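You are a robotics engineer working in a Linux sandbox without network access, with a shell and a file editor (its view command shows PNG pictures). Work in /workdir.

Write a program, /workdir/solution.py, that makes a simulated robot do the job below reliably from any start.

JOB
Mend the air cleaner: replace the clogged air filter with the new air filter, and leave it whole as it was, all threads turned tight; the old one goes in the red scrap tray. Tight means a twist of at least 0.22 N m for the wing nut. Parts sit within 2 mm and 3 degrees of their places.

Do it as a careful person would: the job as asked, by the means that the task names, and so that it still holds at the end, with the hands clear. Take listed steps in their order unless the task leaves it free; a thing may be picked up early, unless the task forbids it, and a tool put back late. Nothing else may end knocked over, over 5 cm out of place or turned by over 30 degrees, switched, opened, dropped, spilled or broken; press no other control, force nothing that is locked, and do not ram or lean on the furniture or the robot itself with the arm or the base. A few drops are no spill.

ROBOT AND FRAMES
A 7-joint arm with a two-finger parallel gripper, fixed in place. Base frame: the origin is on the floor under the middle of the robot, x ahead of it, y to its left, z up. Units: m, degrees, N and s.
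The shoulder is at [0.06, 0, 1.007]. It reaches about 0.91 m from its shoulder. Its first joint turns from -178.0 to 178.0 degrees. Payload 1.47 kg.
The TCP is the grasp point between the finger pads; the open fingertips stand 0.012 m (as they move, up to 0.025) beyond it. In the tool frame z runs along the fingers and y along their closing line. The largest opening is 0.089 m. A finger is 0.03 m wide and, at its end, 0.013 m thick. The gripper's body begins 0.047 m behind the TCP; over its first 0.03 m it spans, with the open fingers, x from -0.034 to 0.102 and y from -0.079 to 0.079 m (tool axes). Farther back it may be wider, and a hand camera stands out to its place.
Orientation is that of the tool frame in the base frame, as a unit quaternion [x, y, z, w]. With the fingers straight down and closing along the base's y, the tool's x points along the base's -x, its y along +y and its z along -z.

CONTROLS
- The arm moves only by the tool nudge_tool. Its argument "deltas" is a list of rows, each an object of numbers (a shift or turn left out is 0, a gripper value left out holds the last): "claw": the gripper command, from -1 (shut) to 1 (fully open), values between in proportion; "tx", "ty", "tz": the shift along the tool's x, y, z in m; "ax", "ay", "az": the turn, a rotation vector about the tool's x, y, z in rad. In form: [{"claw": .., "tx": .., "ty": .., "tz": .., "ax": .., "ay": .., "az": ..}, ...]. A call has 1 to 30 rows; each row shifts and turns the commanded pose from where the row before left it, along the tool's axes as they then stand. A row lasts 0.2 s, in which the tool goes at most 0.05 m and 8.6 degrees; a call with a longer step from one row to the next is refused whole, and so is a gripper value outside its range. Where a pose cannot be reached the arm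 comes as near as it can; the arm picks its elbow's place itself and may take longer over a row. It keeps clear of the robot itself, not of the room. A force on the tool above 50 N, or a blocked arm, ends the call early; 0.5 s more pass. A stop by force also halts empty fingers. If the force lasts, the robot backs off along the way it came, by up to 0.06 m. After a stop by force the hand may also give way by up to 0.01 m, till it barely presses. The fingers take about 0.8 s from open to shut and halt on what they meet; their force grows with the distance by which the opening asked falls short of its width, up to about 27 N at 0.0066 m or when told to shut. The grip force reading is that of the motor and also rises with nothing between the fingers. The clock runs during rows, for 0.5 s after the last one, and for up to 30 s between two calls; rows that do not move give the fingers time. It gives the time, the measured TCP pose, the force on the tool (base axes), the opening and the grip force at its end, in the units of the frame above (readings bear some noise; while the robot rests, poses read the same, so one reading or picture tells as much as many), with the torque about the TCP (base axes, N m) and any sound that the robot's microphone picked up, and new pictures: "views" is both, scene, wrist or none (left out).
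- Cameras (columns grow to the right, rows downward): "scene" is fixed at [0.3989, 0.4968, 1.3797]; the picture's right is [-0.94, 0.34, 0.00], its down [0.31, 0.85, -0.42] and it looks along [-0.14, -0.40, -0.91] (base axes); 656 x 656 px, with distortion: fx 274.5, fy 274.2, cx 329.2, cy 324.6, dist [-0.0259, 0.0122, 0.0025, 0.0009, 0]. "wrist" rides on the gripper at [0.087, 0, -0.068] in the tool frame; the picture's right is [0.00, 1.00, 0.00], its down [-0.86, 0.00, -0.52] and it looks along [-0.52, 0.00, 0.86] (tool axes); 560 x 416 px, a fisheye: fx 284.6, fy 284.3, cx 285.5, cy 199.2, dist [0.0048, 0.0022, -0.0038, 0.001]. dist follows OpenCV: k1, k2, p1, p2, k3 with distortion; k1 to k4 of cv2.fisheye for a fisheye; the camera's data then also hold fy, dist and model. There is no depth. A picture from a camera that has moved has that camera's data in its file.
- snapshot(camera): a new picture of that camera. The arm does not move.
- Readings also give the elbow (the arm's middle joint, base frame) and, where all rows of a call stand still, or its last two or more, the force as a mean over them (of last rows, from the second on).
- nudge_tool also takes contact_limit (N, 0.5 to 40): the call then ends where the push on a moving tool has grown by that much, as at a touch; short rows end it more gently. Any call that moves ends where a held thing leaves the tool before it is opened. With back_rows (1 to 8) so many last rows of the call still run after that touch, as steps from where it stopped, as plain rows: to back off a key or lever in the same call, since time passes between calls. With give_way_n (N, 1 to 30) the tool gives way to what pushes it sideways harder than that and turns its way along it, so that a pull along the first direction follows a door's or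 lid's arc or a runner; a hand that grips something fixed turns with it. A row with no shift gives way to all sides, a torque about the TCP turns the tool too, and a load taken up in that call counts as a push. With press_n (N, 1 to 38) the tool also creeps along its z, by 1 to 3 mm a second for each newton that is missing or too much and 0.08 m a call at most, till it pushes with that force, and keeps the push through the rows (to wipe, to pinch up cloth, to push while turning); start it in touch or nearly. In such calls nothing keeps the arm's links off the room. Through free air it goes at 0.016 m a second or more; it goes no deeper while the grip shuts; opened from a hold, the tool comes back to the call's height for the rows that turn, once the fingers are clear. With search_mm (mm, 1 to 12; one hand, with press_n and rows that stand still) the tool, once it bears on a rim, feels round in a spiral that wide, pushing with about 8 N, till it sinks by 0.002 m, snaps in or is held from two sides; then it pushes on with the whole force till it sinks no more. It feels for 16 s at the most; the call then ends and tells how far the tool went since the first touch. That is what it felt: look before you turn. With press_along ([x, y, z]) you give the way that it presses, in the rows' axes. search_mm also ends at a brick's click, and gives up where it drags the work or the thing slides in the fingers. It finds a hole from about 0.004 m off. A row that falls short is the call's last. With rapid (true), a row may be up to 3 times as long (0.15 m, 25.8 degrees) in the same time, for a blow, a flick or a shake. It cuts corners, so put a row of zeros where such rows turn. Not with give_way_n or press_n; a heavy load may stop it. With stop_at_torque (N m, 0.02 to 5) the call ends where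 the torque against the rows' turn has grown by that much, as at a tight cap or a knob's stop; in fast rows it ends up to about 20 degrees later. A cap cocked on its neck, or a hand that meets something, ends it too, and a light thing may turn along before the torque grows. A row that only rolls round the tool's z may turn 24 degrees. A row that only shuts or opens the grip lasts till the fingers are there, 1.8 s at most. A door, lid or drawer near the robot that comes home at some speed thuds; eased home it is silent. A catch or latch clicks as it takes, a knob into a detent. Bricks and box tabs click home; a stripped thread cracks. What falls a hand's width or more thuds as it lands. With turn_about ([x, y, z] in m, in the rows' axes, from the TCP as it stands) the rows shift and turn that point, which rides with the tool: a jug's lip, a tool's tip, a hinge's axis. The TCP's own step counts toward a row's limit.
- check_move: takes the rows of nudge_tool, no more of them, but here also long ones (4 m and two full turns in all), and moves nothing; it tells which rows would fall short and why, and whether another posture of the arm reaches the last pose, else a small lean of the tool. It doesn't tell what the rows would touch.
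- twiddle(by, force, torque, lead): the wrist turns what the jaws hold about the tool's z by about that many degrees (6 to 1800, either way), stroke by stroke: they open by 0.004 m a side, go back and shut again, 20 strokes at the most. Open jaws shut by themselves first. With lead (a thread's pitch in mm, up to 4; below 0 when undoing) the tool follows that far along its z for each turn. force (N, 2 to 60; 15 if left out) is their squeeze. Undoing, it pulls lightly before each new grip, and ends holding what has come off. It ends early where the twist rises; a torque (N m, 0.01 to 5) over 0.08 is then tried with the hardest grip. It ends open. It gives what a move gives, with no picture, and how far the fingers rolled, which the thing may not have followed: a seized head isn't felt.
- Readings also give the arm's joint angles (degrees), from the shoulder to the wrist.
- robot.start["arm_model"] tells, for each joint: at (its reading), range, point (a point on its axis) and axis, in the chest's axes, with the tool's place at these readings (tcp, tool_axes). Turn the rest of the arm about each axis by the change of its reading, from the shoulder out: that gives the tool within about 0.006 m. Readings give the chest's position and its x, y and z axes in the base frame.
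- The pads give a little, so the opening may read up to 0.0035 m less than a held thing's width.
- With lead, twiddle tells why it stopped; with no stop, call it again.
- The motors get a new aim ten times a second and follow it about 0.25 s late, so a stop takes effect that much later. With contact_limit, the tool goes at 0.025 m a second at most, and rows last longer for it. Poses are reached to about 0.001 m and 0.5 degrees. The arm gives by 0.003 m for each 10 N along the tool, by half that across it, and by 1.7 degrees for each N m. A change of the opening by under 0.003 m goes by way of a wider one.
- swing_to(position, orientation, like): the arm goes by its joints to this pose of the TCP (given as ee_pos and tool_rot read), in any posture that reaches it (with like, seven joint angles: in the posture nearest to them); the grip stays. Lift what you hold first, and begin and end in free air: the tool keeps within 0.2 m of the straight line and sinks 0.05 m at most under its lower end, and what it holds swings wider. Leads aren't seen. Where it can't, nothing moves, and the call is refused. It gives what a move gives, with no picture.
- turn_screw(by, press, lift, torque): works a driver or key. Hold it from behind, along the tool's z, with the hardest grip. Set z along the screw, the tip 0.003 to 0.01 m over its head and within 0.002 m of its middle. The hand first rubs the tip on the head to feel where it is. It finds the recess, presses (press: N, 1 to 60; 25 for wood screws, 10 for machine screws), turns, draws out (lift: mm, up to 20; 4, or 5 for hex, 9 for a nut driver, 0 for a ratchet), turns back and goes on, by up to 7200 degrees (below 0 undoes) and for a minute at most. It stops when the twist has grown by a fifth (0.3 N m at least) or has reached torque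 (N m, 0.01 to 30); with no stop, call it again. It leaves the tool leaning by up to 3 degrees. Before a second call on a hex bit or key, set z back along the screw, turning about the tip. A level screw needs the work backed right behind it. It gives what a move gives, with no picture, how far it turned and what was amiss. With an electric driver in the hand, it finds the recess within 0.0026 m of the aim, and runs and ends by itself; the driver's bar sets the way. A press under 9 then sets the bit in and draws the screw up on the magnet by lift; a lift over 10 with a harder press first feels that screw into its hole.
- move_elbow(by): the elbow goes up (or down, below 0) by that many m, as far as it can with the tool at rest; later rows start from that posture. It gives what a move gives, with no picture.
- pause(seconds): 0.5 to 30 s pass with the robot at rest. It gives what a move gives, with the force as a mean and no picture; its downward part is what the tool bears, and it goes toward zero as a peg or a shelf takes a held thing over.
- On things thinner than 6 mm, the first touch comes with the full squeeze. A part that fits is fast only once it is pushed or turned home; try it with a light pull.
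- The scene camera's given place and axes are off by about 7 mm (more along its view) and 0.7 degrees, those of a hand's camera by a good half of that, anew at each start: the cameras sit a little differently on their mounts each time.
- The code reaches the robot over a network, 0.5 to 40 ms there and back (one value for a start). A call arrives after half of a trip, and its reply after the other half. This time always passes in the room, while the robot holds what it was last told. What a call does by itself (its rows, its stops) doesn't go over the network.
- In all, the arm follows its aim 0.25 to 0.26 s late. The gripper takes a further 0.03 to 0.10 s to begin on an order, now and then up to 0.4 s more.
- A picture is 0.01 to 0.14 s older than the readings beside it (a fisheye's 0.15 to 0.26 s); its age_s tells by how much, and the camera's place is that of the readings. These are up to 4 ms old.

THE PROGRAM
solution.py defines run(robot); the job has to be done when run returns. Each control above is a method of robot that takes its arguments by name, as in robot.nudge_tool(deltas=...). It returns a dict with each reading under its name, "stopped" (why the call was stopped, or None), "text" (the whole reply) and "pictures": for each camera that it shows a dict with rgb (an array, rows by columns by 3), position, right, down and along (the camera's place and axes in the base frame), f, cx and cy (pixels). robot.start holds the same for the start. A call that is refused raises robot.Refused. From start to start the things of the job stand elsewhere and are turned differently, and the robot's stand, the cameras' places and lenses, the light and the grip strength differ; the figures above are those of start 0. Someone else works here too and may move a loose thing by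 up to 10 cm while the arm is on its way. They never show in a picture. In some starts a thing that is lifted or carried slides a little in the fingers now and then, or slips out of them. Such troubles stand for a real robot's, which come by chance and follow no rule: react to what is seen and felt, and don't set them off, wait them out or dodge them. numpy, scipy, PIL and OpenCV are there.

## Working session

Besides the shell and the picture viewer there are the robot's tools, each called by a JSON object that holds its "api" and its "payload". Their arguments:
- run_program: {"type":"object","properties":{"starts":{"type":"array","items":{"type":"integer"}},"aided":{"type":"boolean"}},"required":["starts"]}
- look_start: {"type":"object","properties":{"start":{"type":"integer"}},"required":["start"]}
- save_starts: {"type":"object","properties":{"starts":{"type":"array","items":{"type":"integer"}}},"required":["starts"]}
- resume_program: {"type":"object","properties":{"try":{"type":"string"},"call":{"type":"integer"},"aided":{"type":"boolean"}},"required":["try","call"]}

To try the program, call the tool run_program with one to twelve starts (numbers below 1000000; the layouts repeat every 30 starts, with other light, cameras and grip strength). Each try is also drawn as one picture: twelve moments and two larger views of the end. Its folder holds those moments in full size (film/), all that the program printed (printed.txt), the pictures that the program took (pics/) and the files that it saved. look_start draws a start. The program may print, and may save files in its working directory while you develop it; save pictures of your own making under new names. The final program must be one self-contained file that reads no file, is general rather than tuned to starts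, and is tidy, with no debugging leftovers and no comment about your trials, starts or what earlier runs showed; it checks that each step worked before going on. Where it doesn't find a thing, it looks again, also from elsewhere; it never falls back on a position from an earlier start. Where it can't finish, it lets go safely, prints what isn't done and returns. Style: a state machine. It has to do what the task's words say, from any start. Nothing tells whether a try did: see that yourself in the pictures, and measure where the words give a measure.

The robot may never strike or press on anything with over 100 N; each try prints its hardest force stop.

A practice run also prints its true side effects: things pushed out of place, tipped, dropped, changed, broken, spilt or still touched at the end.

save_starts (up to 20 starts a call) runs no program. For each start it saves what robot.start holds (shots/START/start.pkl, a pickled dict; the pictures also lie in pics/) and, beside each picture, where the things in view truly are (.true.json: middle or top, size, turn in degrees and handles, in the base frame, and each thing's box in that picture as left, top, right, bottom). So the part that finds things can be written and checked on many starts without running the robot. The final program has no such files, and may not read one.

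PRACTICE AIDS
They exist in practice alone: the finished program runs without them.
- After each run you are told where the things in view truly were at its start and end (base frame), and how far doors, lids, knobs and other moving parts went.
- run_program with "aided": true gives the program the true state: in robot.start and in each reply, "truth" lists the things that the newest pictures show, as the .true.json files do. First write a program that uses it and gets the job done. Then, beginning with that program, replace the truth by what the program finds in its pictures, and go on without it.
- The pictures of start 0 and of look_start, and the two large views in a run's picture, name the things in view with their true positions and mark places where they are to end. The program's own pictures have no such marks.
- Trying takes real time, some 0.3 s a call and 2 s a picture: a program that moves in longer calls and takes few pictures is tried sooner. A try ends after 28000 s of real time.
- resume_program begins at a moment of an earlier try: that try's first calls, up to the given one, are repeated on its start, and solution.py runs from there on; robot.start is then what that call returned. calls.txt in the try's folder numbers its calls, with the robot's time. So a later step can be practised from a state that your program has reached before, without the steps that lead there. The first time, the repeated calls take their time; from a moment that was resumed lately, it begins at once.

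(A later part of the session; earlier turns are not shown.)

```bash
cd /workdir; cat src/20_find.py src/25_fallen.py src/30_bench.py
```

```text
# ---------------------------------------------------------------- finding things

def peaks(view, votes, z, middle, half, cell, shape, yaws=(0.0,), count=3, apart=0.03):
    """The best places of a flat shape at height z, as (score, place, yaw).

    votes is an image from 0 to 1; shape(x, y) gives masks, each with the weight of its mean vote.
    """
    grid, stencil = Grid(middle, half, cell), Grid((0, 0), 0.125, cell)
    points = grid.points(z)
    seen = view.shows(points).astype(np.float32)
    level = np.dstack([view.sample(votes, points) * seen, seen])

    def mean_vote(mask):
        total, share = cv2.split(cv2.filter2D(level, -1, mask / mask.sum(), borderType=cv2.BORDER_CONSTANT))
        return total / np.maximum(share, 0.5)

    scores = []
    for yaw in yaws:
        local = stencil.points(0.0) @ turn(UP, yaw)
        scores.append(sum(weight * mean_vote(mask) for weight, mask in shape(local[..., 0], local[..., 1])))
    best, which = np.max(scores, 0), np.argmax(scores, 0)
    found = []
    for _ in range(count):
        row, column = np.unravel_index(np.argmax(best), best.shape)
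        found.append((float(best[row, column]), grid.place(column, row, BENCH_Z), float(yaws[which[row, column]])))
        best[np.hypot(grid.x - grid.x[row, column], grid.y - grid.y[row, column]) < apart] = -1
    return found


def tray_shape(x, y):
    out = np.maximum(abs(x) - TRAY_X, abs(y) - TRAY_Y)
    return (1.0, out < 0), (-0.6, (out > 0.003) & (out < 0.02))


def plate_shape(x, y):
    out = np.maximum(abs(x) - PLATE_X, abs(y) - PLATE_Y)
    return (1.0, (out < 0) & (out > -0.015)), (-1.0, (out > 0) & (out < 0.015)), (-0.3, np.hypot(x, y) < 0.03)


def ring_shape(x, y):
    r = np.hypot(x, y)
    return (1.0, (r > FILTER_BORE) & (r < FILTER_R)), (-0.5, r < FILTER_BORE - 0.003), (-0.5, abs(r - FILTER_R - 0.005) < 0.004)


def hole_shape(x, y):
    r = np.hypot(x, y)
    return (1.0, r < 0.003), (-4.0, (r > 0.006) & (r < 0.015))


def nut_shape(x, y):
    r = np.hypot(x, y)
    wings = (r < WING_R) & (abs(y) < 0.003)
    return (0.8, r < HUB_R), (0.3, wings), (-1.0, (r > HUB_R + 0.005) & (r < WING_R) & (abs(y) > 0.006)), (-2.0, abs(r - WING_R - 0.009) < 0.004)


def find_trays(view, middle, half, count=1):
    return peaks(view, view.red, BENCH_Z + TRAY_H - 0.004, middle, half, 0.005, tray_shape, np.arange(0, 180, 6.0), count, 0.15)


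def standing(z):
    return lambda values, view, part: (turn(UP, values[2]), at(values, z))


def best_standing(view, part, guesses, z, least):
    """Of the guesses (x, y, yaw), refined, the one whose outline agrees best, if by at least that share."""
    fits = [fit(standing(z), [(view, part)], guess, [0.01, 0.01, 15], (8, 4, 2)) for guess in guesses]
    pose, agrees = max(fits, key=lambda f: f[1], default=(None, 0.0))
    return pose if agrees >= least else None


def find_cleaner(view, tray):
    """The cleaner's place and yaw, with its plate's long side toward the tray."""
    guesses = []
    for _, place, yaw in peaks(view, view.blue, BENCH_Z + PLATE_H, tray, 0.4, 0.003, plate_shape, np.arange(0, 180, 4.0)):
        toward = azimuth(tray - place)
        if 0.12 < flat(place, tray) < 0.34:
            guesses += [[place[0], place[1], toward + wrap(yaw + side - toward, 180)] for side in (0, 90)]
    return best_standing(view, PLATE, guesses, BENCH_Z, 0.5)


def find_part(kind, view, bench, around, half):
    """The place and yaw of a thing that stands on the bench near a point, or None."""
    if kind is SCRAP_TRAY:
        score, place, yaw = find_trays(view, around, half)[0]
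        whole = score > 0.8 and view.shows(RIM @ turn(UP, yaw).T + place).sum() >= 3
        return best_standing(view, kind.traces, [[place[0], place[1], yaw]], BENCH_Z, kind.least) if whole else None
    if kind is WING_NUT:
        spots = peaks(view, view.brass, BENCH_Z + HUB_H, around, half, 0.002, nut_shape, np.arange(0, 180, 15.0), 4)
    elif kind is LID:
        spots = peaks(view, view.dark, BENCH_Z + COVER_H, around, half, 0.0015, hole_shape, count=5)
    else:
        spots = peaks(view, view.pink, BENCH_Z + FILTER_H, around, half, 0.002, ring_shape)
    guesses = [[place[0], place[1], yaw] for score, place, yaw in spots if score > 0.25 and bench.holds(place)]
    return best_standing(view, kind.traces, guesses, BENCH_Z, kind.least)


def find_standing(kind, views, bench, around):
    """The place and yaw of a part that stands on the bench, if two of the views agree on it."""
    poses = [find_part(kind, view, bench, around, 0.2) for view in views]
    return next((a for a, b in combinations([pose for pose in poses if pose is not None], 2) if flat(a, b) < 0.004), None)


def find_on_axis(kind, view, axis):
    """The height and the yaw at which a part shows on the cleaner's axis, or None."""
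    def place(values, *_):
        return turn(UP, values[1]), at(axis + values[2] * view.axes[:, 0], values[0])

    starts = product([0.003], range(0, 180, 30)) if kind is WING_NUT else product((0, 0.008, 0.018), [0])
    traces = kind.traces[:1] if kind.traces is FILTER else kind.traces
    fits = [fit(place, [(view, traces)], [kind.seat + up, yaw, 0], [0.004, 15, 0.0005], (8, 4, 2)) for up, yaw in starts]
    values, agrees = max(fits, key=lambda f: f[1])
    return values[:2] if agrees > 0.5 and abs(values[2]) < 0.002 else None


def blobs(views, bench, around, radius, count=3):
    """The places in space where the views agree best on a marked patch of about that radius."""
    grid = Grid(around, 0.35, 0.005)
    ground = grid.points(BENCH_Z)
    ground = ground[bench.holds(ground) & (pick(np.float32(bench.strangers()), bench.grid.index(ground)) < 0.5)]
    points = (ground + np.arange(0.005, 0.15, 0.005)[:, None, None] * UP).reshape(-1, 3)
    score = np.zeros(len(points))
    for view in views:
        size = view.focal[0] * radius / 0.3
        patch = cv2.GaussianBlur(view.marks, (0, 0), 0.6 * size) - cv2.GaussianBlur(view.marks, (0, 0), 1.5 * size)
        score += np.sqrt(np.maximum(view.sample(patch, points), 0))
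    score /= 1 + (np.linalg.norm((points - around)[:, :2], axis=1) / 0.3) ** 2
    found = []
    for _ in range(count):
        found.append(points[np.argmax(score)])
        score[np.linalg.norm(points - found[-1], axis=1) < radius + 0.02] = 0
    return found


def attitudes(kind):
    """Turns that cover the ways in which a part can lie."""
    tilts = (0, 45, 90) if kind.traces is FILTER else (0, 45, 90, 135, 180)
    spins = (0, 45, 90, 135) if kind is WING_NUT else (0,)
    return [turn(heading(az), tilt) @ turn(UP, spin)
            for tilt in tilts for az in (range(0, 360, 45) if tilt % 180 else (0,)) for spin in spins]


def squared(rot):
    """The nearest turn that leaves a part's axis plumb or level."""
    tilt = np.degrees(np.arccos(np.clip(rot[2, 2], -1, 1)))
    return turn(heading(azimuth(rot[:, 2]) + 90), -wrap(tilt, 90)) @ rot


def likeness(kind, views, rot, middle):
    """How well the marks fill the part's outline in that pose and end at it. One of several views may be blocked."""
    total = shown = 0.0
    for view in views:
        points, tangents = Trace("marks", kind.shape).seen(view, rot, middle - rot @ kind.middle)
        if len(points) > 8:
            uv, normal = across(view, points, tangents)
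            depth = np.array([1.0, 2.0, 4.0])[:, None, None] * normal
            total += (pick(view.marks, uv - depth) - pick(view.marks, uv + depth)).sum() / (3 * max(len(points), 30))
            shown += min(len(points) / 30, 1)
    return total / max(shown, 0.75 * len(views))


def find_fallen(kind, views, bench, around):
    """The turn and the foot of a part that lies anyhow near a point, or None."""
    for view in views:
        bench.mark(kind, view)
    sights = [(view, (Trace("marks", kind.shape),)) for view in views]

    def lowered(rot, middle):
        return rot, at(middle, BENCH_Z - (body @ rot[2]).min())

    def refined(rot, middle, reaches, on_bench=False, tilting=0.4):
        def pose(values):
            free = Rotation.from_rotvec(values[3:]).as_matrix() @ rot, values[:3]
            return lowered(*free) if on_bench else free

        def place(values, *_):
            turned_to, middle = pose(values)
            return turned_to, middle - turned_to @ kind.middle

        return pose(fit(place, sights, [*middle, 0, 0, 0], [0.01] * 3 + [tilting, tilting, 0.4], reaches)[0])

    def merit(rot, middle):
        corners = body @ rot.T + middle
        return likeness(kind, views, rot, middle) - 8 * abs(min(max(room(corners).min(), 0), corners[:, 2].min() - BENCH_Z))

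    def ranked(poses, count):
        return sorted(poses, key=lambda pose: -merit(*pose))[:count]

    room, body = bench.room(bench.footprints(bench.solids(kind))), np.vstack(kind.shape) - kind.middle
    radius, reach = (0.01, 5) if kind is WING_NUT else (kind.radius, 12)
    poses = []
    for middle in blobs(views, bench, around, radius):
        poses += ranked([(rot, middle) for rot in attitudes(kind)], 10)
        poses += ranked([lowered(rot, middle) for rot in attitudes(kind)], 4)
    poses = ranked([refined(*pose, (reach, reach, reach / 2)) for pose in poses], 5)
    free = ranked([refined(*pose, (reach / 2, 3, 2), on_bench) for pose in poses for on_bench in (False, True)], 1)[0]
    level = refined(squared(free[0]), free[1], (reach / 2, 3, 2), True, tilting=0.0)
    rot, middle = level if level[0][:, 2] @ free[0][:, 2] > 0.94 and merit(*level) > merit(*free) - 0.05 else free
    return rot, middle - rot @ kind.middle, merit(rot, middle)


# ---------------------------------------------------------------- the bench

class Bench:
    """A chart of the bench around the cleaner: where it is bare, and what stands in the hand's way."""

    CELL = 0.005
    BOARD_SLOPE, BOARD_H, BOARD_BACK, STRANGER_H = 2.0, 0.27, 0.36, 0.135

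    def __init__(self, axis, yaw):
        self.grid = Grid(axis, 0.48, self.CELL, yaw)
        self.points = self.grid.points(BENCH_Z)
        self.like, self.unlike = np.zeros((2, *self.grid.x.shape))
        self.things = {}

    def put(self, name, solids, pose):
        self.things[name] = [solid @ turn(UP, pose[2]).T + at(pose, BENCH_Z) for solid in solids]

    def solids(self, but=None):
        return [solid for name, solids in self.things.items() if name != but for solid in solids]

    def tint(self, view):
        """The picture's tint and its brightness as a third channel, counted from those of the bench."""
        x, y = self.grid.x, self.grid.y
        known = self.bare() if self.like.any() else (np.hypot(x, y) < 0.14) & (y < 0.06)
        points = self.points[known]
        points = points[view.shows(points, self.solids())]
        tint = np.dstack([view.tint, np.log(view.rgb[..., 1] + 8.0)])
        usual = np.median(view.sample(tint, points) if len(points) else tint.reshape(-1, 3), 0)
        return cv2.GaussianBlur(tint, (0, 0), 1.5) - usual

    def mark(self, kind, view):
        """Gives the view an image of the patches that have the colour of a part."""
        red, blue, light = np.moveaxis(self.tint(view), -1, 0)
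        if kind is WING_NUT:
            view.marks = view.brass * view.beside(self.things.get(NEW_FILTER, []))
        elif kind is NEW_FILTER:
            view.marks = np.maximum(view.brass, view.pink * view.beside(self.things[SCRAP_TRAY])) * ramp(light, -1.0, -0.6)
        elif kind is OLD_FILTER:
            brown = ramp(red, 0.08, 0.16) * ramp(-red, -0.8, -0.65) * ramp(blue, -0.45, -0.3) * ramp(0.6 * red - light, 0.22, 0.45)
            view.marks = without_lines(brown, 5)
        else:
            grey = ramp(blue, 0.025, 0.06) * ramp(-blue, -0.3, -0.2) * ramp(-red, -0.14, -0.08) * ramp(light, -1.0, -0.7)
            view.marks = without_lines(grey, 9)

    def chart(self, views):
        tints = [self.tint(view) for view in views]
        self.like, self.unlike = np.zeros((2, *self.grid.x.shape))
        for view, tint in zip(views, tints):
            seen = view.shows(self.points, self.solids())
            seen &= np.linalg.norm(view.project(self.points) - view.middle, axis=-1) < 0.95 * view.focal[0]
            red, blue, _ = np.moveaxis(view.sample(tint, self.points), -1, 0)
            like = (abs(red + 0.8 * blue) < 0.04 + 0.1 * np.maximum(red - blue, 0)) & (abs(red - blue - 0.12) < 0.2)
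            self.like += seen & like
            self.unlike += seen & ~like

    def bare(self):
        bare = ndimage.median_filter(self.like > 0.7 * self.unlike, 3)
        labels = ndimage.label(ndimage.binary_opening(bare, iterations=2))[0]
        return ndimage.binary_propagation(labels == np.argmax(np.bincount(labels[labels > 0])), mask=bare)

    def top(self):
        """The cells of the bench's top, bare or not."""
        cells = np.argwhere(self.bare())[:, ::-1].astype(np.int32)
        return cv2.fillConvexPoly(np.zeros(self.like.shape, np.uint8), cv2.convexHull(cells), 1) > 0

    def holds(self, places):
        """Whether places lie over the open bench, the cleaner or the tray."""
        own = self.bare() | (self.footprints(self.solids()) > 0)
        near = ndimage.distance_transform_edt(~own) * self.CELL < 0.045
        return pick((near & self.top()).astype(np.float32), self.grid.index(places)) > 0.5

    def footprints(self, solids):
        heights = np.zeros(self.like.shape)
        for solid in solids:
            corners = cv2.convexHull(np.round(self.grid.index(solid) * 16).astype(np.int32))
            mask = cv2.fillConvexPoly(np.zeros(heights.shape, np.uint8), corners, 1, shift=4)
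            heights = np.maximum(heights, mask * (solid[:, 2].max() - BENCH_Z))
        return heights

    def unknown(self):
        return ndimage.binary_opening((self.unlike > 0) & ~self.bare(), iterations=2)

    def strangers(self):
        """The cells around things on the bench that belong to other work."""
        return ndimage.binary_dilation(self.unknown() & self.top() & (self.grid.x < -0.3), iterations=5)

    def heights(self, but=None):
        """How high things stand in each cell. Unknown ground behind the cleaner counts as a leaning board."""
        behind = self.unknown() & (self.grid.y > 0.07) & (self.grid.y < self.BOARD_BACK)
        board = behind * np.minimum(np.cumsum(behind, 0) * self.CELL * self.BOARD_SLOPE, self.BOARD_H)
        return np.maximum.reduce([board, self.strangers() * self.STRANGER_H, self.footprints(self.solids(but))])

    def room(self, heights):
        """A function that gives the distance of points from things of these heights; inside of one it is below zero."""
        free = (np.arange(70) + 0.5) * self.CELL > heights[..., None]
        distance = np.where(free, ndimage.distance_transform_edt(free) - 0.5, 0.5 - ndimage.distance_transform_cdt(~free)) * self.CELL

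        def measure(points):
            cells = np.concatenate([self.grid.index(points)[..., ::-1], (points[..., 2:] - BENCH_Z) / self.CELL - 0.5], -1)
            return ndimage.map_coordinates(distance, np.moveaxis(cells, -1, 0), order=1, mode="nearest")
        return measure

    def room_at(self, place, heights):
        """As room, but the tray's thin walls count as thick on the side away from a place."""
        walls, middle = self.footprints(self.things[SCRAP_TRAY]), tuple(self.grid.index(place))
        stretches = (cv2.getRotationMatrix2D(middle, 0, scale) for scale in np.arange(1, 3, 0.05))
        return self.room(np.maximum.reduce([heights] + [cv2.warpAffine(walls, s, walls.shape, flags=cv2.INTER_NEAREST) for s in stretches]))

    def front(self):
        """How far the bench reaches out in front of the cleaner; the floor beyond it can be of a like colour."""
        rows = self.grid.y[:, 0]
        beyond = (rows < -PLATE_Y) & (self.unknown()[:, abs(self.grid.x[0]) < 0.2].mean(1) > 0.35)
        return -rows[beyond].max(initial=rows[0])

    def free_spots(self, radius, but=None):
        """Places where a disc of that radius stands on bare bench, and the margin around it at each."""
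        free = self.bare() & (self.heights(but) == 0) & (self.grid.y > -self.front())
        margin = (ndimage.distance_transform_edt(free) - 0.5) * self.CELL - radius
        near = (np.hypot(self.grid.x, self.grid.y) < 0.3) & (self.grid.y < 0.08)
        chosen = ((margin > 0.003) & near)[::2, ::2]
        return self.points[::2, ::2][chosen], margin[::2, ::2][chosen]
```

```bash
cd /workdir; cat src/50_arm.py; sed -n 1,200p src/60_hands.py
```

```text
# ---------------------------------------------------------------- the arm

WRIST_BACK, WRIST_SIDE = 0.247, 0.076
UPPER_ARM, FOREARM, FOREARM_R, ELBOW_BULGE = 0.298, 0.351, 0.05, 0.045
EASY_SPAN, FULL_SPAN = 0.620, 0.634
MAX_ROLL = 145.0


class Trouble(Exception):
    """A step did not work as planned."""


class Slip(Trouble):
    """A held part has left the fingers."""


PALM = np.vstack([box(np.linspace(-0.034, 0.102, 7), np.linspace(-0.079, 0.079, 7), [-0.047]), box([0.12], (-0.03, 0.03), [-0.06]),
                  box([-0.034], np.linspace(-0.06, 0.06, 5), (-0.075, -0.1)), *(ring(0.06, z, 8)[0] for z in (-0.13, -0.165, -0.2, -0.26))])


def finger_points(gap):
    """Points on the open fingers, in the tool's axes."""
    return np.vstack([box(np.linspace(-0.015, 0.015, 5), (-gap / 2 - out, gap / 2 + out), [z])
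                      for out, z in ((0.0, tips(gap)), (0.007, tips(gap)), (0.013, tips(gap)), (0.018, 0.0), (0.04, -0.025))])


class Arm:
    """Moves given as a point, the azimuth of the camera's side of the hand, and a lean toward that side."""

    def __init__(self, robot):
        self.robot = robot
        self.now = robot.start
        self.mount = np.zeros(6)
        self.shoulder = np.array(robot.start["chest position"]) + robot.start["arm_model"]["point"][1]

    @property
    def pos(self):
        return np.array(self.now["ee_pos"], float)

    @property
    def rot(self):
        return Rotation.from_quat(self.now["tool_rot"]).as_matrix()

    @property
    def az(self):
        return azimuth(self.rot[:, 1]) + 90.0

    @property
    def lean(self):
        return float(np.degrees(np.arcsin(self.rot[2, 0])))

    @property
    def gap(self):
        return self.now["finger_gap"]

    def bearing(self, point):
        v = np.asarray(point)[..., :2] - self.shoulder[:2]
        return np.degrees(np.arctan2(v[..., 1], v[..., 0]))

    def roll_at(self, point, az):
        """About the reading of the last joint in this pose."""
        return wrap(self.bearing(point) - az)

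    def wrist(self, point, az, lean):
        """Where the wrist is in this pose."""
        axis = down(az, lean)[:, 2]
        v = self.shoulder - point
        return point - WRIST_BACK * axis + WRIST_SIDE * unit(v - (v @ axis)[..., None] * axis)

    def span(self, point, az, lean):
        return np.linalg.norm(self.wrist(point, az, lean) - self.shoulder, axis=-1)

    def reaches(self, point, az, lean):
        return (abs(self.roll_at(point, az)) <= MAX_ROLL) & (self.span(point, az, lean) <= EASY_SPAN)

    def links(self, point, az, lean):
        """Points along the forearm in this pose, with the elbow up, and under the bulge of the elbow."""
        wrist = self.wrist(point, az, lean)
        back, span = unit(self.shoulder - wrist), self.span(point, az, lean)[..., None]
        cosine = np.clip((FOREARM ** 2 + span ** 2 - UPPER_ARM ** 2) / (2 * FOREARM * span), -1, 1)
        elbow = wrist + FOREARM * (cosine * back + np.sqrt(1 - cosine ** 2) * unit(UP - back[..., 2:] * back))
        return np.stack([wrist + part * (elbow - wrist) for part in np.linspace(0, 0.75, 7)]
                        + [elbow + part * (self.shoulder - elbow) - ELBOW_BULGE * UP for part in (0, 0.2)], -2)

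    def least_lean(self, point, az):
        leans = sorted(np.arange(-30.0, 31.0, 2.0), key=abs)
        return min(leans, key=lambda lean: max(self.span(point, az, lean), FULL_SPAN))

    def within_reach(self, point, az, lean):
        """The point, drawn toward the shoulder as far as the arm needs."""
        for _ in range(100):
            if self.span(point, az, lean) <= FULL_SPAN:
                break
            point = point - 0.003 * heading(self.bearing(point))
        return point

    def call(self, control, **arguments):
        self.now = getattr(self.robot, control)(**arguments)
        return self.now["stopped"]

    def rows(self, rows, **options):
        for first in range(0, len(rows), 30):
            stopped = self.call("nudge_tool", deltas=rows[first:first + 30], **options)
            if stopped and "left the tool" in stopped:
                raise Slip("a part slipped out of the fingers")
            if stopped:
                return stopped
        return None

    def turn_to(self, point, az):
        """The change of azimuth to this pose that keeps the last joint in its range."""
        roll = self.roll_at(self.pos, self.az)
        roll += 360 * round((self.now["joint angles"][6] - roll) / 360)
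        if abs(wrap(az - self.az)) < 8:
            return wrap(az - self.az)
        return wrap(self.bearing(point) - self.bearing(self.pos)) - (self.roll_at(point, az) - roll)

    def line(self, point, az, lean, step):
        start, az0, lean0, change = self.pos, self.az, self.lean, self.turn_to(point, az)
        count = int(max(np.linalg.norm(point - start) / step, np.hypot(change, lean - lean0) / 7.5)) + 1
        rows, here, rot = [], start, self.rot
        for part in np.arange(1, count + 1) / count:
            there, angles = start + (point - start) * part, (az0 + change * part, lean0 + (lean - lean0) * part)
            if part < 1 and np.hypot(change, lean - lean0) > 10:
                there = self.within_reach(there, *angles)
            aim = down(*angles)
            values = np.r_[rot.T @ (there - here), Rotation.from_matrix(rot.T @ aim).as_rotvec()]
            rows.append(dict(zip(("tx", "ty", "tz", "ax", "ay", "az"), map(float, values))))
            here, rot = there, aim
        return rows

    def go(self, point, az=None, lean=None, step=0.03):
        """Goes in a straight line through free air."""
        az, lean = self.az if az is None else az, self.lean if lean is None else lean
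        for _ in range(2):
            stopped = self.rows(self.line(point, az, lean, step) + [{}] * 2)
            if stopped:
                raise Trouble(stopped)
            if np.linalg.norm(self.pos - point) < 0.006 and abs(wrap(self.az - az)) < 3:
                return
        raise Trouble("the arm fell short of its aim")

    def settle(self, point, az, lean, within=0.0006):
        """Goes to a pose nearby and takes up the play of the joints with small shifts."""
        if np.linalg.norm(self.pos - point) > 0.002 or max(abs(wrap(self.az - az)), abs(self.lean - lean)) > 0.7:
            self.go(point, az, lean)
        for _ in range(4):
            if flat(self.pos, point) < within and abs(self.pos[2] - point[2]) < within + 0.0003:
                return
            shift = 0.6 * self.rot.T @ (point - self.pos)
            self.rows([dict(zip(("tx", "ty", "tz"), map(float, shift))), {}, {}])

    def feel(self, point, az, lean, force, step=0.002):
        """Goes slowly toward a point and tells whether it met something on the way."""
        return bool(self.rows(self.line(point, az, lean, step), contact_limit=force))

    def roll(self, deg, step=22.5, **options):
        """Rolls the hand, clockwise from above."""
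        count = int(np.ceil(abs(deg) / step))
        return self.rows([{"az": float(np.radians(deg) / count)}] * count + [{}], **options)

    def swing(self, point, az, lean):
        """Goes by the joints into a posture with the elbow up."""
        like = [self.bearing(point), 10, 0, 85, 0, 85, self.roll_at(point, az)]
        stopped = self.call("swing_to", position=[float(v) for v in point], like=[float(v) for v in like],
                            orientation=[float(v) for v in Rotation.from_matrix(down(az, lean)).as_quat()])
        if stopped:
            raise Trouble(stopped)

    def unwind(self):
        """If a steep lean has left the wrist turned over, goes up to swing back into the usual posture."""
        if abs(wrap(self.now["joint angles"][6] - self.roll_at(self.pos, self.az))) > 70:
            start, az, lean = self.pos, self.az, self.lean
            high = self.within_reach(at(start, 1.10) - 0.08 * heading(self.bearing(start)), az, lean)
            self.rows(self.line(high, az, lean, 0.03))
            self.swing(high, az, lean)
            self.go(start, az, lean)

    def open(self, gap):
        self.rows([{"claw": 2 * gap / FULL_GAP - 1}, {}])

    def shut(self):
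        self.rows([{"claw": -1.0}, {}, {}])

    def weight(self):
        """The mean downward force on the tool at rest."""
        self.call("pause", seconds=0.5)
        return -self.now.get("mean force", self.now["contact_force"])[2]

    def twist(self):
        """The mean torque against a clockwise roll."""
        readings = []
        for _ in range(4):
            self.call("pause", seconds=0.5)
            readings.append(self.now["ft_torque"][2])
        return float(np.mean(readings))

    def look(self):
        """A picture of the hand's camera, taken once the arm is at rest."""
        self.call("nudge_tool", deltas=[{}], views="wrist")
        half = self.gap / 2
        hand = [box((-0.04, 0.05), (-0.08, 0.08), (-0.06, -0.047))]
        for side in (-1, 1):
            hand.append(box((-0.016, 0.016), (side * (half - 0.001), side * (half + 0.016)), (-0.03, tips(self.gap) + 0.001)))
            hand.append(box((-0.02, 0.02), (side * (half + 0.004), side * (half + 0.04)), (-0.047, -0.018)))
        return View(self.now["pictures"]["wrist"], self.mount, [solid @ self.rot.T + self.pos for solid in hand])


# ---------------------------------------------------------------- handling the parts

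AZIMUTHS = np.arange(0.0, 360.0, 15.0)
LEANS = (0, 5, -5, 10, -10, 15, 20, 25, 30, 35, 40, 45, 50)
WIDE_LEANS = np.arange(-55.0, 81.0, 5.0)
SEARCH = [np.zeros(3)] + [radius * heading(deg) for radius, gap in ((0.0015, 60), (0.003, 45)) for deg in range(0, 360, gap)]


@dataclass
class Hold:
    """A part in the fingers."""

    kind: Kind
    grip: Grip
    foot: np.ndarray            # in the tool's axes
    lean: float                 # that of the hand when the part is upright
    fallen: bool = False        # taken up as it lay
    again: float = None         # where it stays lying: the hand's turn to the grasp that will stand it up
    bias: np.ndarray = 0.0      # the camera's error in foot and lean

    def base(self, lean):
        """The point under the part's middle and level with its lowest point, in the tool's axes, at a lean of the hand."""
        upright, up = down(0, self.lean), down(0, lean)[2]
        corners = (np.vstack(self.kind.solids) - self.kind.middle) @ upright
        return self.foot + self.kind.middle @ upright + up * (corners @ up).min()


def comfort(clear):
    """What the room around the hand is worth."""
    return np.minimum(clear, 0.025) + 3 * np.minimum(clear, 0.008)


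def cramp(clear):
    """What it costs that the middle of the arm's links comes so near to something."""
    return np.where(clear > FOREARM_R - 0.015, 2 * np.maximum(FOREARM_R + 0.005 - clear, 0), np.inf)


def count_near(places, poses):
    return sum(np.linalg.norm((places - point)[..., :2], axis=-1) < 0.035 for point, _ in poses)


class Handler:
    """Finds, picks, carries, sets down and inserts the parts around the cleaner."""

    def __init__(self, arm, axis, bench):
        self.arm, self.axis, self.bench = arm, axis, bench
        self.places = {}
        self.hold = None
        self.balked = set()                 # the parts that could not be picked as they stand
        self.tried = defaultdict(list)      # for each part, the grasps and the free places that have not led on

    def note(self, kind, pose):
        self.places[kind] = pose
        self.bench.put(kind, kind.solids, pose)

    def review(self, view, but=None):
        """Follows the things on the bench that someone has moved, and tells whether there were any."""
        moved = False
        for kind, pose in list(self.places.items()):
            if kind is not but and kind in self.bench.things:
                seen = find_part(kind, view, self.bench, pose, 0.16)
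                if seen is not None:
                    self.note(kind, seen)
                    moved |= flat(seen, pose) > 0.012
        return moved

    def next_grasps(self, feet, az):
        """The poses in which the hand can take the fallen nut again, once it has let go of it at that azimuth."""
        if self.hold.again is not None:
            return [(feet + 0.026 * UP + 0.02 * heading(az + self.hold.again), az + self.hold.again, -5)]
        wings = az + (90 if self.arm.gap > 2 * BY_WINGS.width else 0)
        return [(feet + BY_WINGS.offset(0, 0), wings + flip, 0) for flip in (0, 180)]

    def stance(self, kind, feet, bonus=0.0, azimuths=AZIMUTHS):
        """Of these places and azimuths, the one that leaves the hand most room with least lean: foot, az, lean."""
        arm, hold, room = self.arm, self.hold, self.bench.room(self.bench.heights(kind))
        hand = np.vstack([PALM, finger_points((hold.grip if hold else kind.grip).opening)])
        over, bonus = at(self.axis, CARRY_Z), np.broadcast_to(bonus, len(feet))
        fallen = hold is not None and hold.fallen

        def ease(tcp, az, lean, toll=0.0):
            clear = room(tcp[:, None] + hand @ down(az, lean).T).min(1)
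            return comfort(clear) - toll * (clear < 0.002) - cramp(room(arm.links(tcp, az, lean)).min(1))

        if fallen:
            leans = sorted((kind.toll(hold.lean, lean), lean) for lean in WIDE_LEANS)
        else:
            leans = [(0.0, hold.lean)] if hold else [(abs(lean) * (0.01 if kind is WING_NUT else 0.0006), lean) for lean in LEANS]
        best = (-np.inf, None)
        for (cost, lean), az in product(leans, azimuths):
            tcp = self.tcp_for(feet, az, lean) if hold else feet + kind.grip.offset(az, lean)
            roll = arm.roll_at(tcp, az)
            score = bonus - cost - 0.00003 * abs(roll) - 0.0005 * max(abs(lean) - 35, 0) * abs(np.sin(np.radians(roll)))
            fine = (score + comfort(1.0) > best[0]) & arm.reaches(tcp, az, lean)
            fine &= tcp[:, 2] + (PALM @ down(az, lean)[2]).min() > BENCH_Z + 0.006
            if kind is not WING_NUT and not fallen:
                fine &= (abs(arm.roll_at(over, az)) <= MAX_ROLL) & (abs(arm.roll_at(over, az) - roll) < 90)
                fine &= arm.span(over, az, lean) <= FULL_SPAN
            if fine.any():
                eased = ease(tcp[fine], az, lean, 0.3 * fallen)
                if kind is WING_NUT and fallen:
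                    later = [ease(*pose) - 0.05 * ~arm.reaches(*pose) for pose in self.next_grasps(feet[fine], az)]
                    eased = np.minimum(eased, np.max(later, 0))
                score = score[fine] + eased
                if score.max() > best[0]:
                    best = (score.max(), (feet[fine][np.argmax(score)], az, lean))
        if best[1] is None:
            raise Trouble(f"the hand cannot get at a place for the {kind.name}")
        return best[1]

    def parking(self, kind):
        """A free place that is near the cleaner and in easy reach, with nothing else under the way to it."""
        spots, margins = self.bench.free_spots(kind.radius, kind)
        if not len(spots):
            raise Trouble(f"no room for the {kind.name}")
        far = np.linalg.norm((spots - self.axis)[:, :2], axis=1)
        strain = np.maximum(self.arm.span(spots + kind.grip.offset(0, 0), 0, 0) - EASY_SPAN + 0.015, 0)
        may_roll = kind is not WING_NUT and self.hold and self.hold.fallen
        margins = np.minimum(margins, 0.07 if may_roll else 0.02) - 0.05 * count_near(spots, self.tried[kind])
        for other in {NEW_FILTER, LID, SCRAP_TRAY} & set(self.bench.things) - {kind}:
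            way = self.axis + np.linspace(0, 1, 15)[:, None, None] * (spots - self.axis)
            passing = np.linalg.norm((way - self.places[other])[..., :2], axis=-1).min(0)
            margins -= 0.4 * np.maximum(kind.radius + other.radius - passing, 0)
        upright = kind is WING_NUT and self.hold.again is None
        return self.stance(kind, spots, margins - 0.04 * far - 0.2 * strain - upright * np.minimum(3 * strain, 0.1))

    def cruise(self):
        """The height at which the hand crosses the bench; low with the nut, which would bounce away if it fell."""
        if self.hold and self.hold.kind is WING_NUT:
            return NUT_CARRY_Z
        return CARRY_Z + (0.025 if self.hold and self.hold.fallen else 0.0)

    def in_front(self, point, z):
        """A point at that height, brought forward from the board to the cleaner's line."""
        back = self.bench.grid.rot[:, 1]
        return at(point - back * max((at(point, 0) - self.axis) @ back, 0.0), z)

    def go(self, point, az, lean):
        self.keep()
        self.arm.go(self.arm.within_reach(point, az, lean), az, lean)

    def rise(self):
        """Goes up, warily until the fingers are clear of what is around them."""
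        arm = self.arm
        clear = max(arm.pos[2] + 0.025, STUD_TOP + 0.03 if flat(arm.pos, self.axis) < 0.04 else 0.0)
        if arm.pos[2] < STUD_TOP + 0.05 and arm.feel(at(arm.pos, clear), arm.az, arm.lean, 12.0, step=0.005):
            raise Trouble("the hand is held back")
        if arm.pos[2] < self.cruise() - 0.005:
            self.go(at(arm.pos, self.cruise()), arm.az, arm.lean)

    def travel(self, point, az, lean):
        """Goes up, across with little lean and warily down to a point. Wide turns are made away from the board."""
        arm, z = self.arm, self.cruise()
        if flat(point, arm.pos) > 0.015 or abs(arm.turn_to(point, az)) > 25 or abs(lean - arm.lean) > 3:
            self.rise()
            slight = np.clip(lean, -30, 35)
            if abs(arm.lean) > 37:
                self.go(arm.pos, arm.az, np.clip(arm.lean, -30, 35))
                arm.unwind()
            if abs(arm.turn_to(point, az)) > 25:
                place = self.in_front(max(arm.pos, point, key=lambda end: flat(end, self.axis)) if self.hold else self.axis, z)
                if flat(arm.pos, place) > 0.03:
                    self.go(place, arm.az, arm.lean)
                self.go(place, az, slight)
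            for leg in sorted({slight, lean}, key=abs):
                self.go(at(point, max(z, point[2])), az, leg)
        self.keep()
        if point[2] < min(arm.pos[2], z) - 0.01:
            if abs(lean) > 22:
                arm.call("move_elbow", by=0.2)
            if arm.feel(point, az, lean, 5.0, step=0.005):
                raise Trouble("something is in the hand's way")
        elif np.linalg.norm(point - arm.pos) > 0.003 or abs(wrap(az - arm.az)) > 2:
            arm.go(point, az, lean)

    def view_from(self, place):
        """A picture from over a place, the hand turned the way that has room."""
        point = self.in_front(at(place, 0), self.cruise())
        az = self.arm.az if abs(self.arm.roll_at(point, self.arm.az)) < 100 else self.arm.bearing(point)
        lean = self.arm.least_lean(point, az)
        self.travel(self.arm.within_reach(point, az, lean), az, lean)
        return self.check_hold() if self.hold else self.arm.look()

    def lookouts(self, kind):
        """The place where a thing last was, then places along the bench."""
        along = self.bench.grid.rot[:, 0]
        last = [at(self.places[kind], 0)] if kind in self.places else []
        return last + [self.axis + shift * along for shift in (-0.12, 0.12, 0.0, -0.26, 0.3)]

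    def locate(self, kind):
        """Looks for a thing that stands on the bench."""
        for place in self.lookouts(kind):
            pose = find_part(kind, self.view_from(place), self.bench, place, 0.25)
            if pose is not None:
                self.note(kind, pose)
                return pose
        raise Trouble(f"the {kind.name} does not stand in sight")
```

```bash
cd /workdir; sed -n 200,482p src/60_hands.py
```

```text
    def look_round(self, place):
        """Pictures of a place from three sides."""
        arm, views = self.arm, []
        point = self.in_front(place, CARRY_Z + 0.025)
        for roll in sorted((-75, 0, 75), reverse=bool(arm.roll_at(arm.pos, arm.az) > 0)):
            az = arm.bearing(point) - roll
            lean = arm.least_lean(point, az)
            (self.go if views else self.travel)(arm.within_reach(point, az, lean), az, lean)
            views.append(arm.look())
        return views

    def search(self, kind):
        """Looks for a lost part, however it lies; gives its turn, its foot and whether it stands ready to be picked."""
        for place in self.lookouts(kind):
            for _ in range(2):
                views = self.look_round(place)
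                self.review(views[1], kind)
                pose = None if kind is OLD_FILTER else find_standing(kind, views, self.bench, place)
                if pose is not None and kind not in self.balked and self.gap_around(kind, at(pose, BENCH_Z)[None]) > kind.radius:
                    self.note(kind, pose)
                    return turn(UP, pose[2]), at(pose, BENCH_Z), True
                rot, foot, merit = find_fallen(kind, views, self.bench, place)
                if merit <= 0.4 and pose is not None:
                    rot, foot, merit = turn(UP, pose[2]), at(pose, BENCH_Z), 1.0
                near, place = flat(foot + rot @ kind.middle, place) < 0.06, foot + rot @ kind.middle
                if merit > 0.4 and near:
                    self.places[kind] = place
                    return rot, foot, False
                if merit < 0.2:
                    break
        raise Trouble(f"the {kind.name} is not in sight")

    def gap_around(self, kind, points):
        """The least distance of points at a part from the cleaner and the other things."""
        return self.bench.room_at(points.mean(0), self.bench.footprints(self.bench.solids(kind)))(points).min()

    def pick(self, kind):
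        """Picks a standing part off the bench, looking again on the way down."""
        arm, pose = self.arm, self.places[kind]
        self.balked.add(kind)
        for attempt in range(6):
            azimuths = pose[2] + np.array([0.0, 180.0]) if kind is WING_NUT else AZIMUTHS
            foot, az, lean = self.stance(kind, at(pose, BENCH_Z)[None], azimuths=azimuths)
            for height in (0.11, 0.045):
                self.travel(arm.within_reach(foot + kind.grip.offset(az, lean) + height * UP, az, lean), az, lean)
                view = arm.look()
                seen = find_part(kind, view, self.bench, pose, 0.15)
                if seen is None:
                    pose = self.locate(kind)
                    break
                turned_by = wrap(seen[2] - az, 180) if kind is WING_NUT else 0
                moved, pose, foot = flat(seen, pose), seen, at(seen, BENCH_Z)
                self.note(kind, pose)
                if moved > 0.012 or abs(turned_by) > 12 or (height > 0.1 and attempt < 2 and self.review(view, kind)):
                    break
                az += turned_by
                fingers = foot + kind.grip.offset(az, lean) + finger_points(kind.grip.opening) @ down(az, lean).T
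                if self.gap_around(kind, fingers) < 0.001:
                    raise Trouble(f"the fingers have no room at the {kind.name}")
            else:
                return self.grasp(kind, foot, az, lean)
        raise Trouble(f"the {kind.name} does not stay in place")

    def grasp(self, kind, foot, az, lean):
        """Takes a standing part by its usual grip and lifts it."""
        arm, grip = self.arm, kind.grip
        tcp = foot + grip.offset(az, lean)
        self.tried[kind].append((tcp, down(az, lean)))
        self.travel(tcp + 0.04 * UP, az, lean)
        arm.open(grip.opening)
        arm.settle(tcp + 0.028 * UP, az, lean, 0.001)
        if arm.feel(tcp, az, lean, 3.0, step=0.004):
            raise Trouble(f"the fingers struck something at the {kind.name}")
        arm.settle(tcp, az, lean)
        arm.shut()
        if abs(arm.gap - grip.width) > min(0.004, 0.6 * grip.width):
            raise Trouble(f"the fingers did not close on the {kind.name}")
        self.take(Hold(kind, grip, arm.rot.T @ (foot - arm.pos) * [1, 0, 1], arm.lean))
        self.tried[kind].clear()
        seen = self.sight_hold(arm.look())
        if seen is not None:
            self.hold.bias = seen - [*self.hold.foot, self.hold.lean]
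        self.lift()

    def ways_to_right(self, kind, rot, foot):
        """The grasps that let a fallen part be stood up, each as its cost, its hold and the hand's point, azimuth and lean."""
        axis = rot[:, 2]
        first = azimuth(axis if abs(axis[2]) < 0.9 or kind is not WING_NUT else rot[:, 0])
        ends = [(axis, foot)] + [(-axis, foot + FILTER_H * axis)] * (kind.traces is FILTER)
        for (axis, foot), grip, az in product(ends, kind.grips, first + AZIMUTHS):
            cosine = min(abs(down(az)[:, 1] @ (axis if grip.across is None else rot[:, grip.across])), 1.0)
            misfit = np.degrees(np.arcsin(cosine) if grip.across is None else np.arccos(cosine))
            tilt = np.degrees(np.arctan2(axis @ heading(az), axis[2]))
            for lean in WIDE_LEANS[WIDE_LEANS <= 55] if misfit <= grip.misfit else ():
                against = wrap(lean + tilt)
                if grip.leans[0] <= abs(against) <= grip.leans[1]:
                    height, pad = grip.meeting(against)
                    hold = Hold(kind, grip, pad - height * down(0, against)[2], against, True)
                    cost = LEAN_COST * lean ** 2 + 0.0005 * misfit + min(kind.toll(against, after) for after in range(-30, 61, 5))
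                    yield cost, hold, foot + height * axis - down(az, lean) @ pad, az, lean

    def ways_to_shift_nut(self, rot, foot):
        """The grasps of the nut, however it lies, that only serve to bring it to a place with more room."""
        body, reach = np.vstack(NUT_SOLIDS) @ rot.T + foot, tips(2 * HUB_R)
        under = at(foot + rot @ WING_NUT.middle, body[:, 2].min())
        azimuths, lying = self.places[SCRAP_TRAY][2] + AZIMUTHS, abs(rot[2, 2]) < 0.9
        for az, lean, along, floor in product(azimuths, range(-20, 41, 10), np.linspace(-0.012, 0.012, 5), (0.001, PLATE_H)):
            hand = down(az, lean)
            held = np.array([along, 0.0, reach]) - (floor + 0.015 * abs(hand[2, 0]) + along * hand[2, 0]) * hand[2]
            x, _, z = ((body - under) @ hand + held).T
            cost = 0.09 + LEAN_COST * lean ** 2 + 0.12 * np.mean((abs(x) > 0.014) | (z > reach - 0.001))
            hold = Hold(WING_NUT, BY_WING_TIPS, held, lean, True, azimuth(rot[:, 2]) - az if lying else None)
            yield cost, hold, under - hand @ held, az, lean

    def rescue(self, kind, rot, foot):
        """Takes up a fallen part by the grasp that has most room and lets it be stood up best."""
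        arm, room = self.arm, self.bench.room_at(foot + rot @ kind.middle, self.bench.heights(kind))

        def clear(points):
            return np.minimum(room(points), points[..., 2] - BENCH_Z)

        def worth(cost, hold, tcp, az, lean):
            hand = down(az, lean)
            path = tcp - np.array([0.0, 0.03, 0.065])[:, None, None] * hand[:, 2]
            if abs(arm.roll_at(tcp, az)) > MAX_ROLL or arm.span(tcp, az, lean) > FULL_SPAN:
                return -np.inf
            palm, fingers = clear(path + PALM @ hand.T).min(), clear(path + finger_points(hold.grip.opening) @ hand.T)
            if palm < 0.003 or fingers.min() < -0.006:
                return -np.inf
            tried = sum(np.linalg.norm(tcp - point) < 0.015 and np.trace(hand.T @ was) > 2.85 for point, was in self.tried[kind])
            cost += 0.05 * tried + cramp(clear(arm.links(tcp, az, lean)).min()) + 4 * np.maximum(-fingers, 0).sum()
            return comfort(palm) + 10 * min(fingers.min(), 0.003) - cost

        ways = [*self.ways_to_right(kind, rot, foot), *(self.ways_to_shift_nut(rot, foot) if kind is WING_NUT else ())]
        ways = [(cost + 3 * abs(aside), hold, tcp + aside * down(az)[:, 1], az, lean)
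                for cost, hold, tcp, az, lean in ways for aside in (0.0, -0.004, 0.004)]
        score, hold, tcp, az, lean = max(((worth(*way), *way[1:]) for way in ways), key=lambda way: way[0])
        if score == -np.inf:
            raise Trouble(f"the hand cannot get at the {kind.name}")
        self.tried[kind].append((tcp, down(az, lean)))
        ready = tcp - 0.065 * down(az, lean)[:, 2]
        arm.open(hold.grip.opening)
        self.travel(ready, az, lean)
        arm.settle(ready, az, lean, 0.001)
        if arm.feel(tcp, az, lean, 2.0, step=0.003) and np.linalg.norm(arm.pos - tcp) > 0.006:
            arm.feel(ready, az, lean, 10.0, step=0.005)
            raise Trouble(f"the fingers struck something at the {kind.name}")
        arm.shut()
        self.take(hold)
        self.lift()

    def take(self, hold):
        self.hold = hold
        self.bench.things.pop(hold.kind, None)
        self.balked.discard(hold.kind)

    def holding(self):
        return self.hold is not None and self.arm.gap > 0.4 * self.hold.grip.width

    def keep(self):
        if self.hold and not self.holding():
            raise Slip(f"the {self.hold.kind.name} is not in the fingers")

    def sight_hold(self, view):
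        """The foot and the lean of the held part as its outline gives them, or None."""
        arm, hold = self.arm, self.hold
        if hold.kind is WING_NUT or hold.fallen:
            return None

        def place(values, *_):
            return arm.rot @ down(0, values[3]).T, arm.pos + arm.rot @ values[:3]

        for slide in (0, 0.01, 0.02):
            guess = np.r_[hold.foot - slide * arm.rot[2], hold.lean] + hold.bias
            values, agrees = fit(place, [(view, hold.kind.traces)], guess, [0.004, 0.001, 0.004, 4], (10, 6, 3, 2))
            if agrees > hold.kind.least:
                return values
        return None

    def check_hold(self):
        """Makes sure that the part is still in the fingers and follows a slide; gives the picture."""
        arm, hold = self.arm, self.hold
        view = arm.look()
        self.keep()
        seen = self.sight_hold(view)
        if seen is not None:
            seen -= hold.bias
            if np.linalg.norm(seen[:3] - hold.foot) > 0.0012 or abs(seen[3] - hold.lean) > 1.5:
                hold.foot, hold.lean = seen[:3] * [1, 0, 1], seen[3]
        view.fingers += [solid @ (arm.rot @ down(0, hold.lean).T).T + self.foot() for solid in hold.kind.solids]
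        return view

    def lift(self):
        self.rise()
        self.check_hold()

    def tcp_for(self, foot, az, lean=None):
        lean = self.hold.lean if lean is None else lean
        return foot - down(az, lean) @ self.hold.base(lean)

    def foot(self):
        return self.arm.pos + self.arm.rot @ self.hold.foot

    def carry(self, foot, az, lean):
        """Brings the held part over a point; gives a picture."""
        tcp = self.tcp_for(foot, az, lean)
        self.travel(self.arm.within_reach(at(tcp, max(tcp[2], self.cruise())), az, lean), az, lean)
        return self.check_hold()

    def release(self):
        arm, hold = self.arm, self.hold
        self.places[hold.kind], self.hold = self.foot(), None
        arm.open(max(hold.grip.opening, 0.02))
        if hold.grip.beside:
            arm.feel(arm.pos - 0.07 * arm.rot[:, 2], arm.az, arm.lean, 10.0, step=0.005)
        self.rise()

    def lower(self):
        """Goes straight down until something bears the held part."""
        arm = self.arm
        if abs(arm.lean) > 37:
            self.travel(at(arm.pos, self.cruise()), arm.az, np.clip(arm.lean, -30, 35))
        arm.feel(at(arm.pos, self.tcp_for(at(arm.pos, BENCH_Z - 0.01), arm.az, arm.lean)[2]), arm.az, arm.lean, 2.0, step=0.004)

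    def withdraw(self):
        """Opens the fingers a little and takes the hand up."""
        if self.hold:
            self.places[self.hold.kind], self.hold = self.foot(), None
        self.arm.open(min(self.arm.gap + 0.015, FULL_GAP))
        self.rise()

    def set_down(self, foot, az, lean):
        """Lowers the held part until it bears, and lets go."""
        arm, name = self.arm, self.hold.kind.name
        self.travel(self.tcp_for(foot + 0.025 * UP, az, lean), az, lean)
        self.check_hold()
        lean = lean if self.hold.fallen else self.hold.lean
        tcp = self.tcp_for(foot, az, lean)
        if not arm.feel(tcp - 0.02 * UP, az, lean, 2.0):
            raise Trouble(f"the {name} did not touch down")
        if arm.pos[2] > tcp[2] + 0.015 and not self.hold.fallen:
            raise Trouble(f"something is in the way of the {name}")
        self.release()

    def park(self):
        """Sets the held part down on a free place of the bench; gives that place."""
        kind = self.hold.kind
        for _ in range(4):
            foot, az, lean = self.parking(kind)
            if not self.review(self.carry(foot, az, lean)):
                break
        self.tried[kind].append((foot, down(az, lean)))
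        self.set_down(foot, az, lean)
        self.tried[kind].pop()
        return np.array([foot[0], foot[1], az])

    def scrap(self):
        """Sets the held part down in the middle of the tray."""
        for _ in range(4):
            foot, az, lean = self.stance(self.hold.kind, at(self.places[SCRAP_TRAY], TRAY_FLOOR)[None])
            seen = find_part(SCRAP_TRAY, self.carry(foot, az, lean), self.bench, foot, 0.2)
            self.note(SCRAP_TRAY, self.locate(SCRAP_TRAY) if seen is None else seen)
            if flat(self.places[SCRAP_TRAY], foot) < 0.012:
                return self.set_down(foot, az, lean)
        raise Trouble("the scrap tray does not stay in place")

    def insert(self):
        """Lowers the held part over the stud to its seat, feeling round for the way in, and lets go."""
        arm, az, kind = self.arm, self.arm.az, self.hold.kind
        self.carry(at(self.axis, STUD_TOP + 0.02), az, self.hold.lean)
        arm.settle(self.tcp_for(at(self.axis, STUD_TOP + 0.02), az), az, self.hold.lean, 0.002)
        if arm.feel(self.tcp_for(at(self.axis, kind.seat + 0.028), az), az, self.hold.lean, 4.0, step=0.005):
            raise Trouble(f"the {kind.name} caught on the stud")
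        for offset in SEARCH:
            self.check_hold()
            arm.settle(self.tcp_for(at(self.axis + offset, kind.seat + 0.024), az), az, self.hold.lean)
            arm.feel(self.tcp_for(at(self.axis + offset, kind.seat - 0.004), az), az, self.hold.lean, 4.0)
            self.check_hold()
            if self.foot()[2] < kind.seat + 0.003:
                return self.release()
            arm.go(arm.pos + 0.012 * UP)
        raise Trouble(f"the {kind.name} does not go down on its seat")
```

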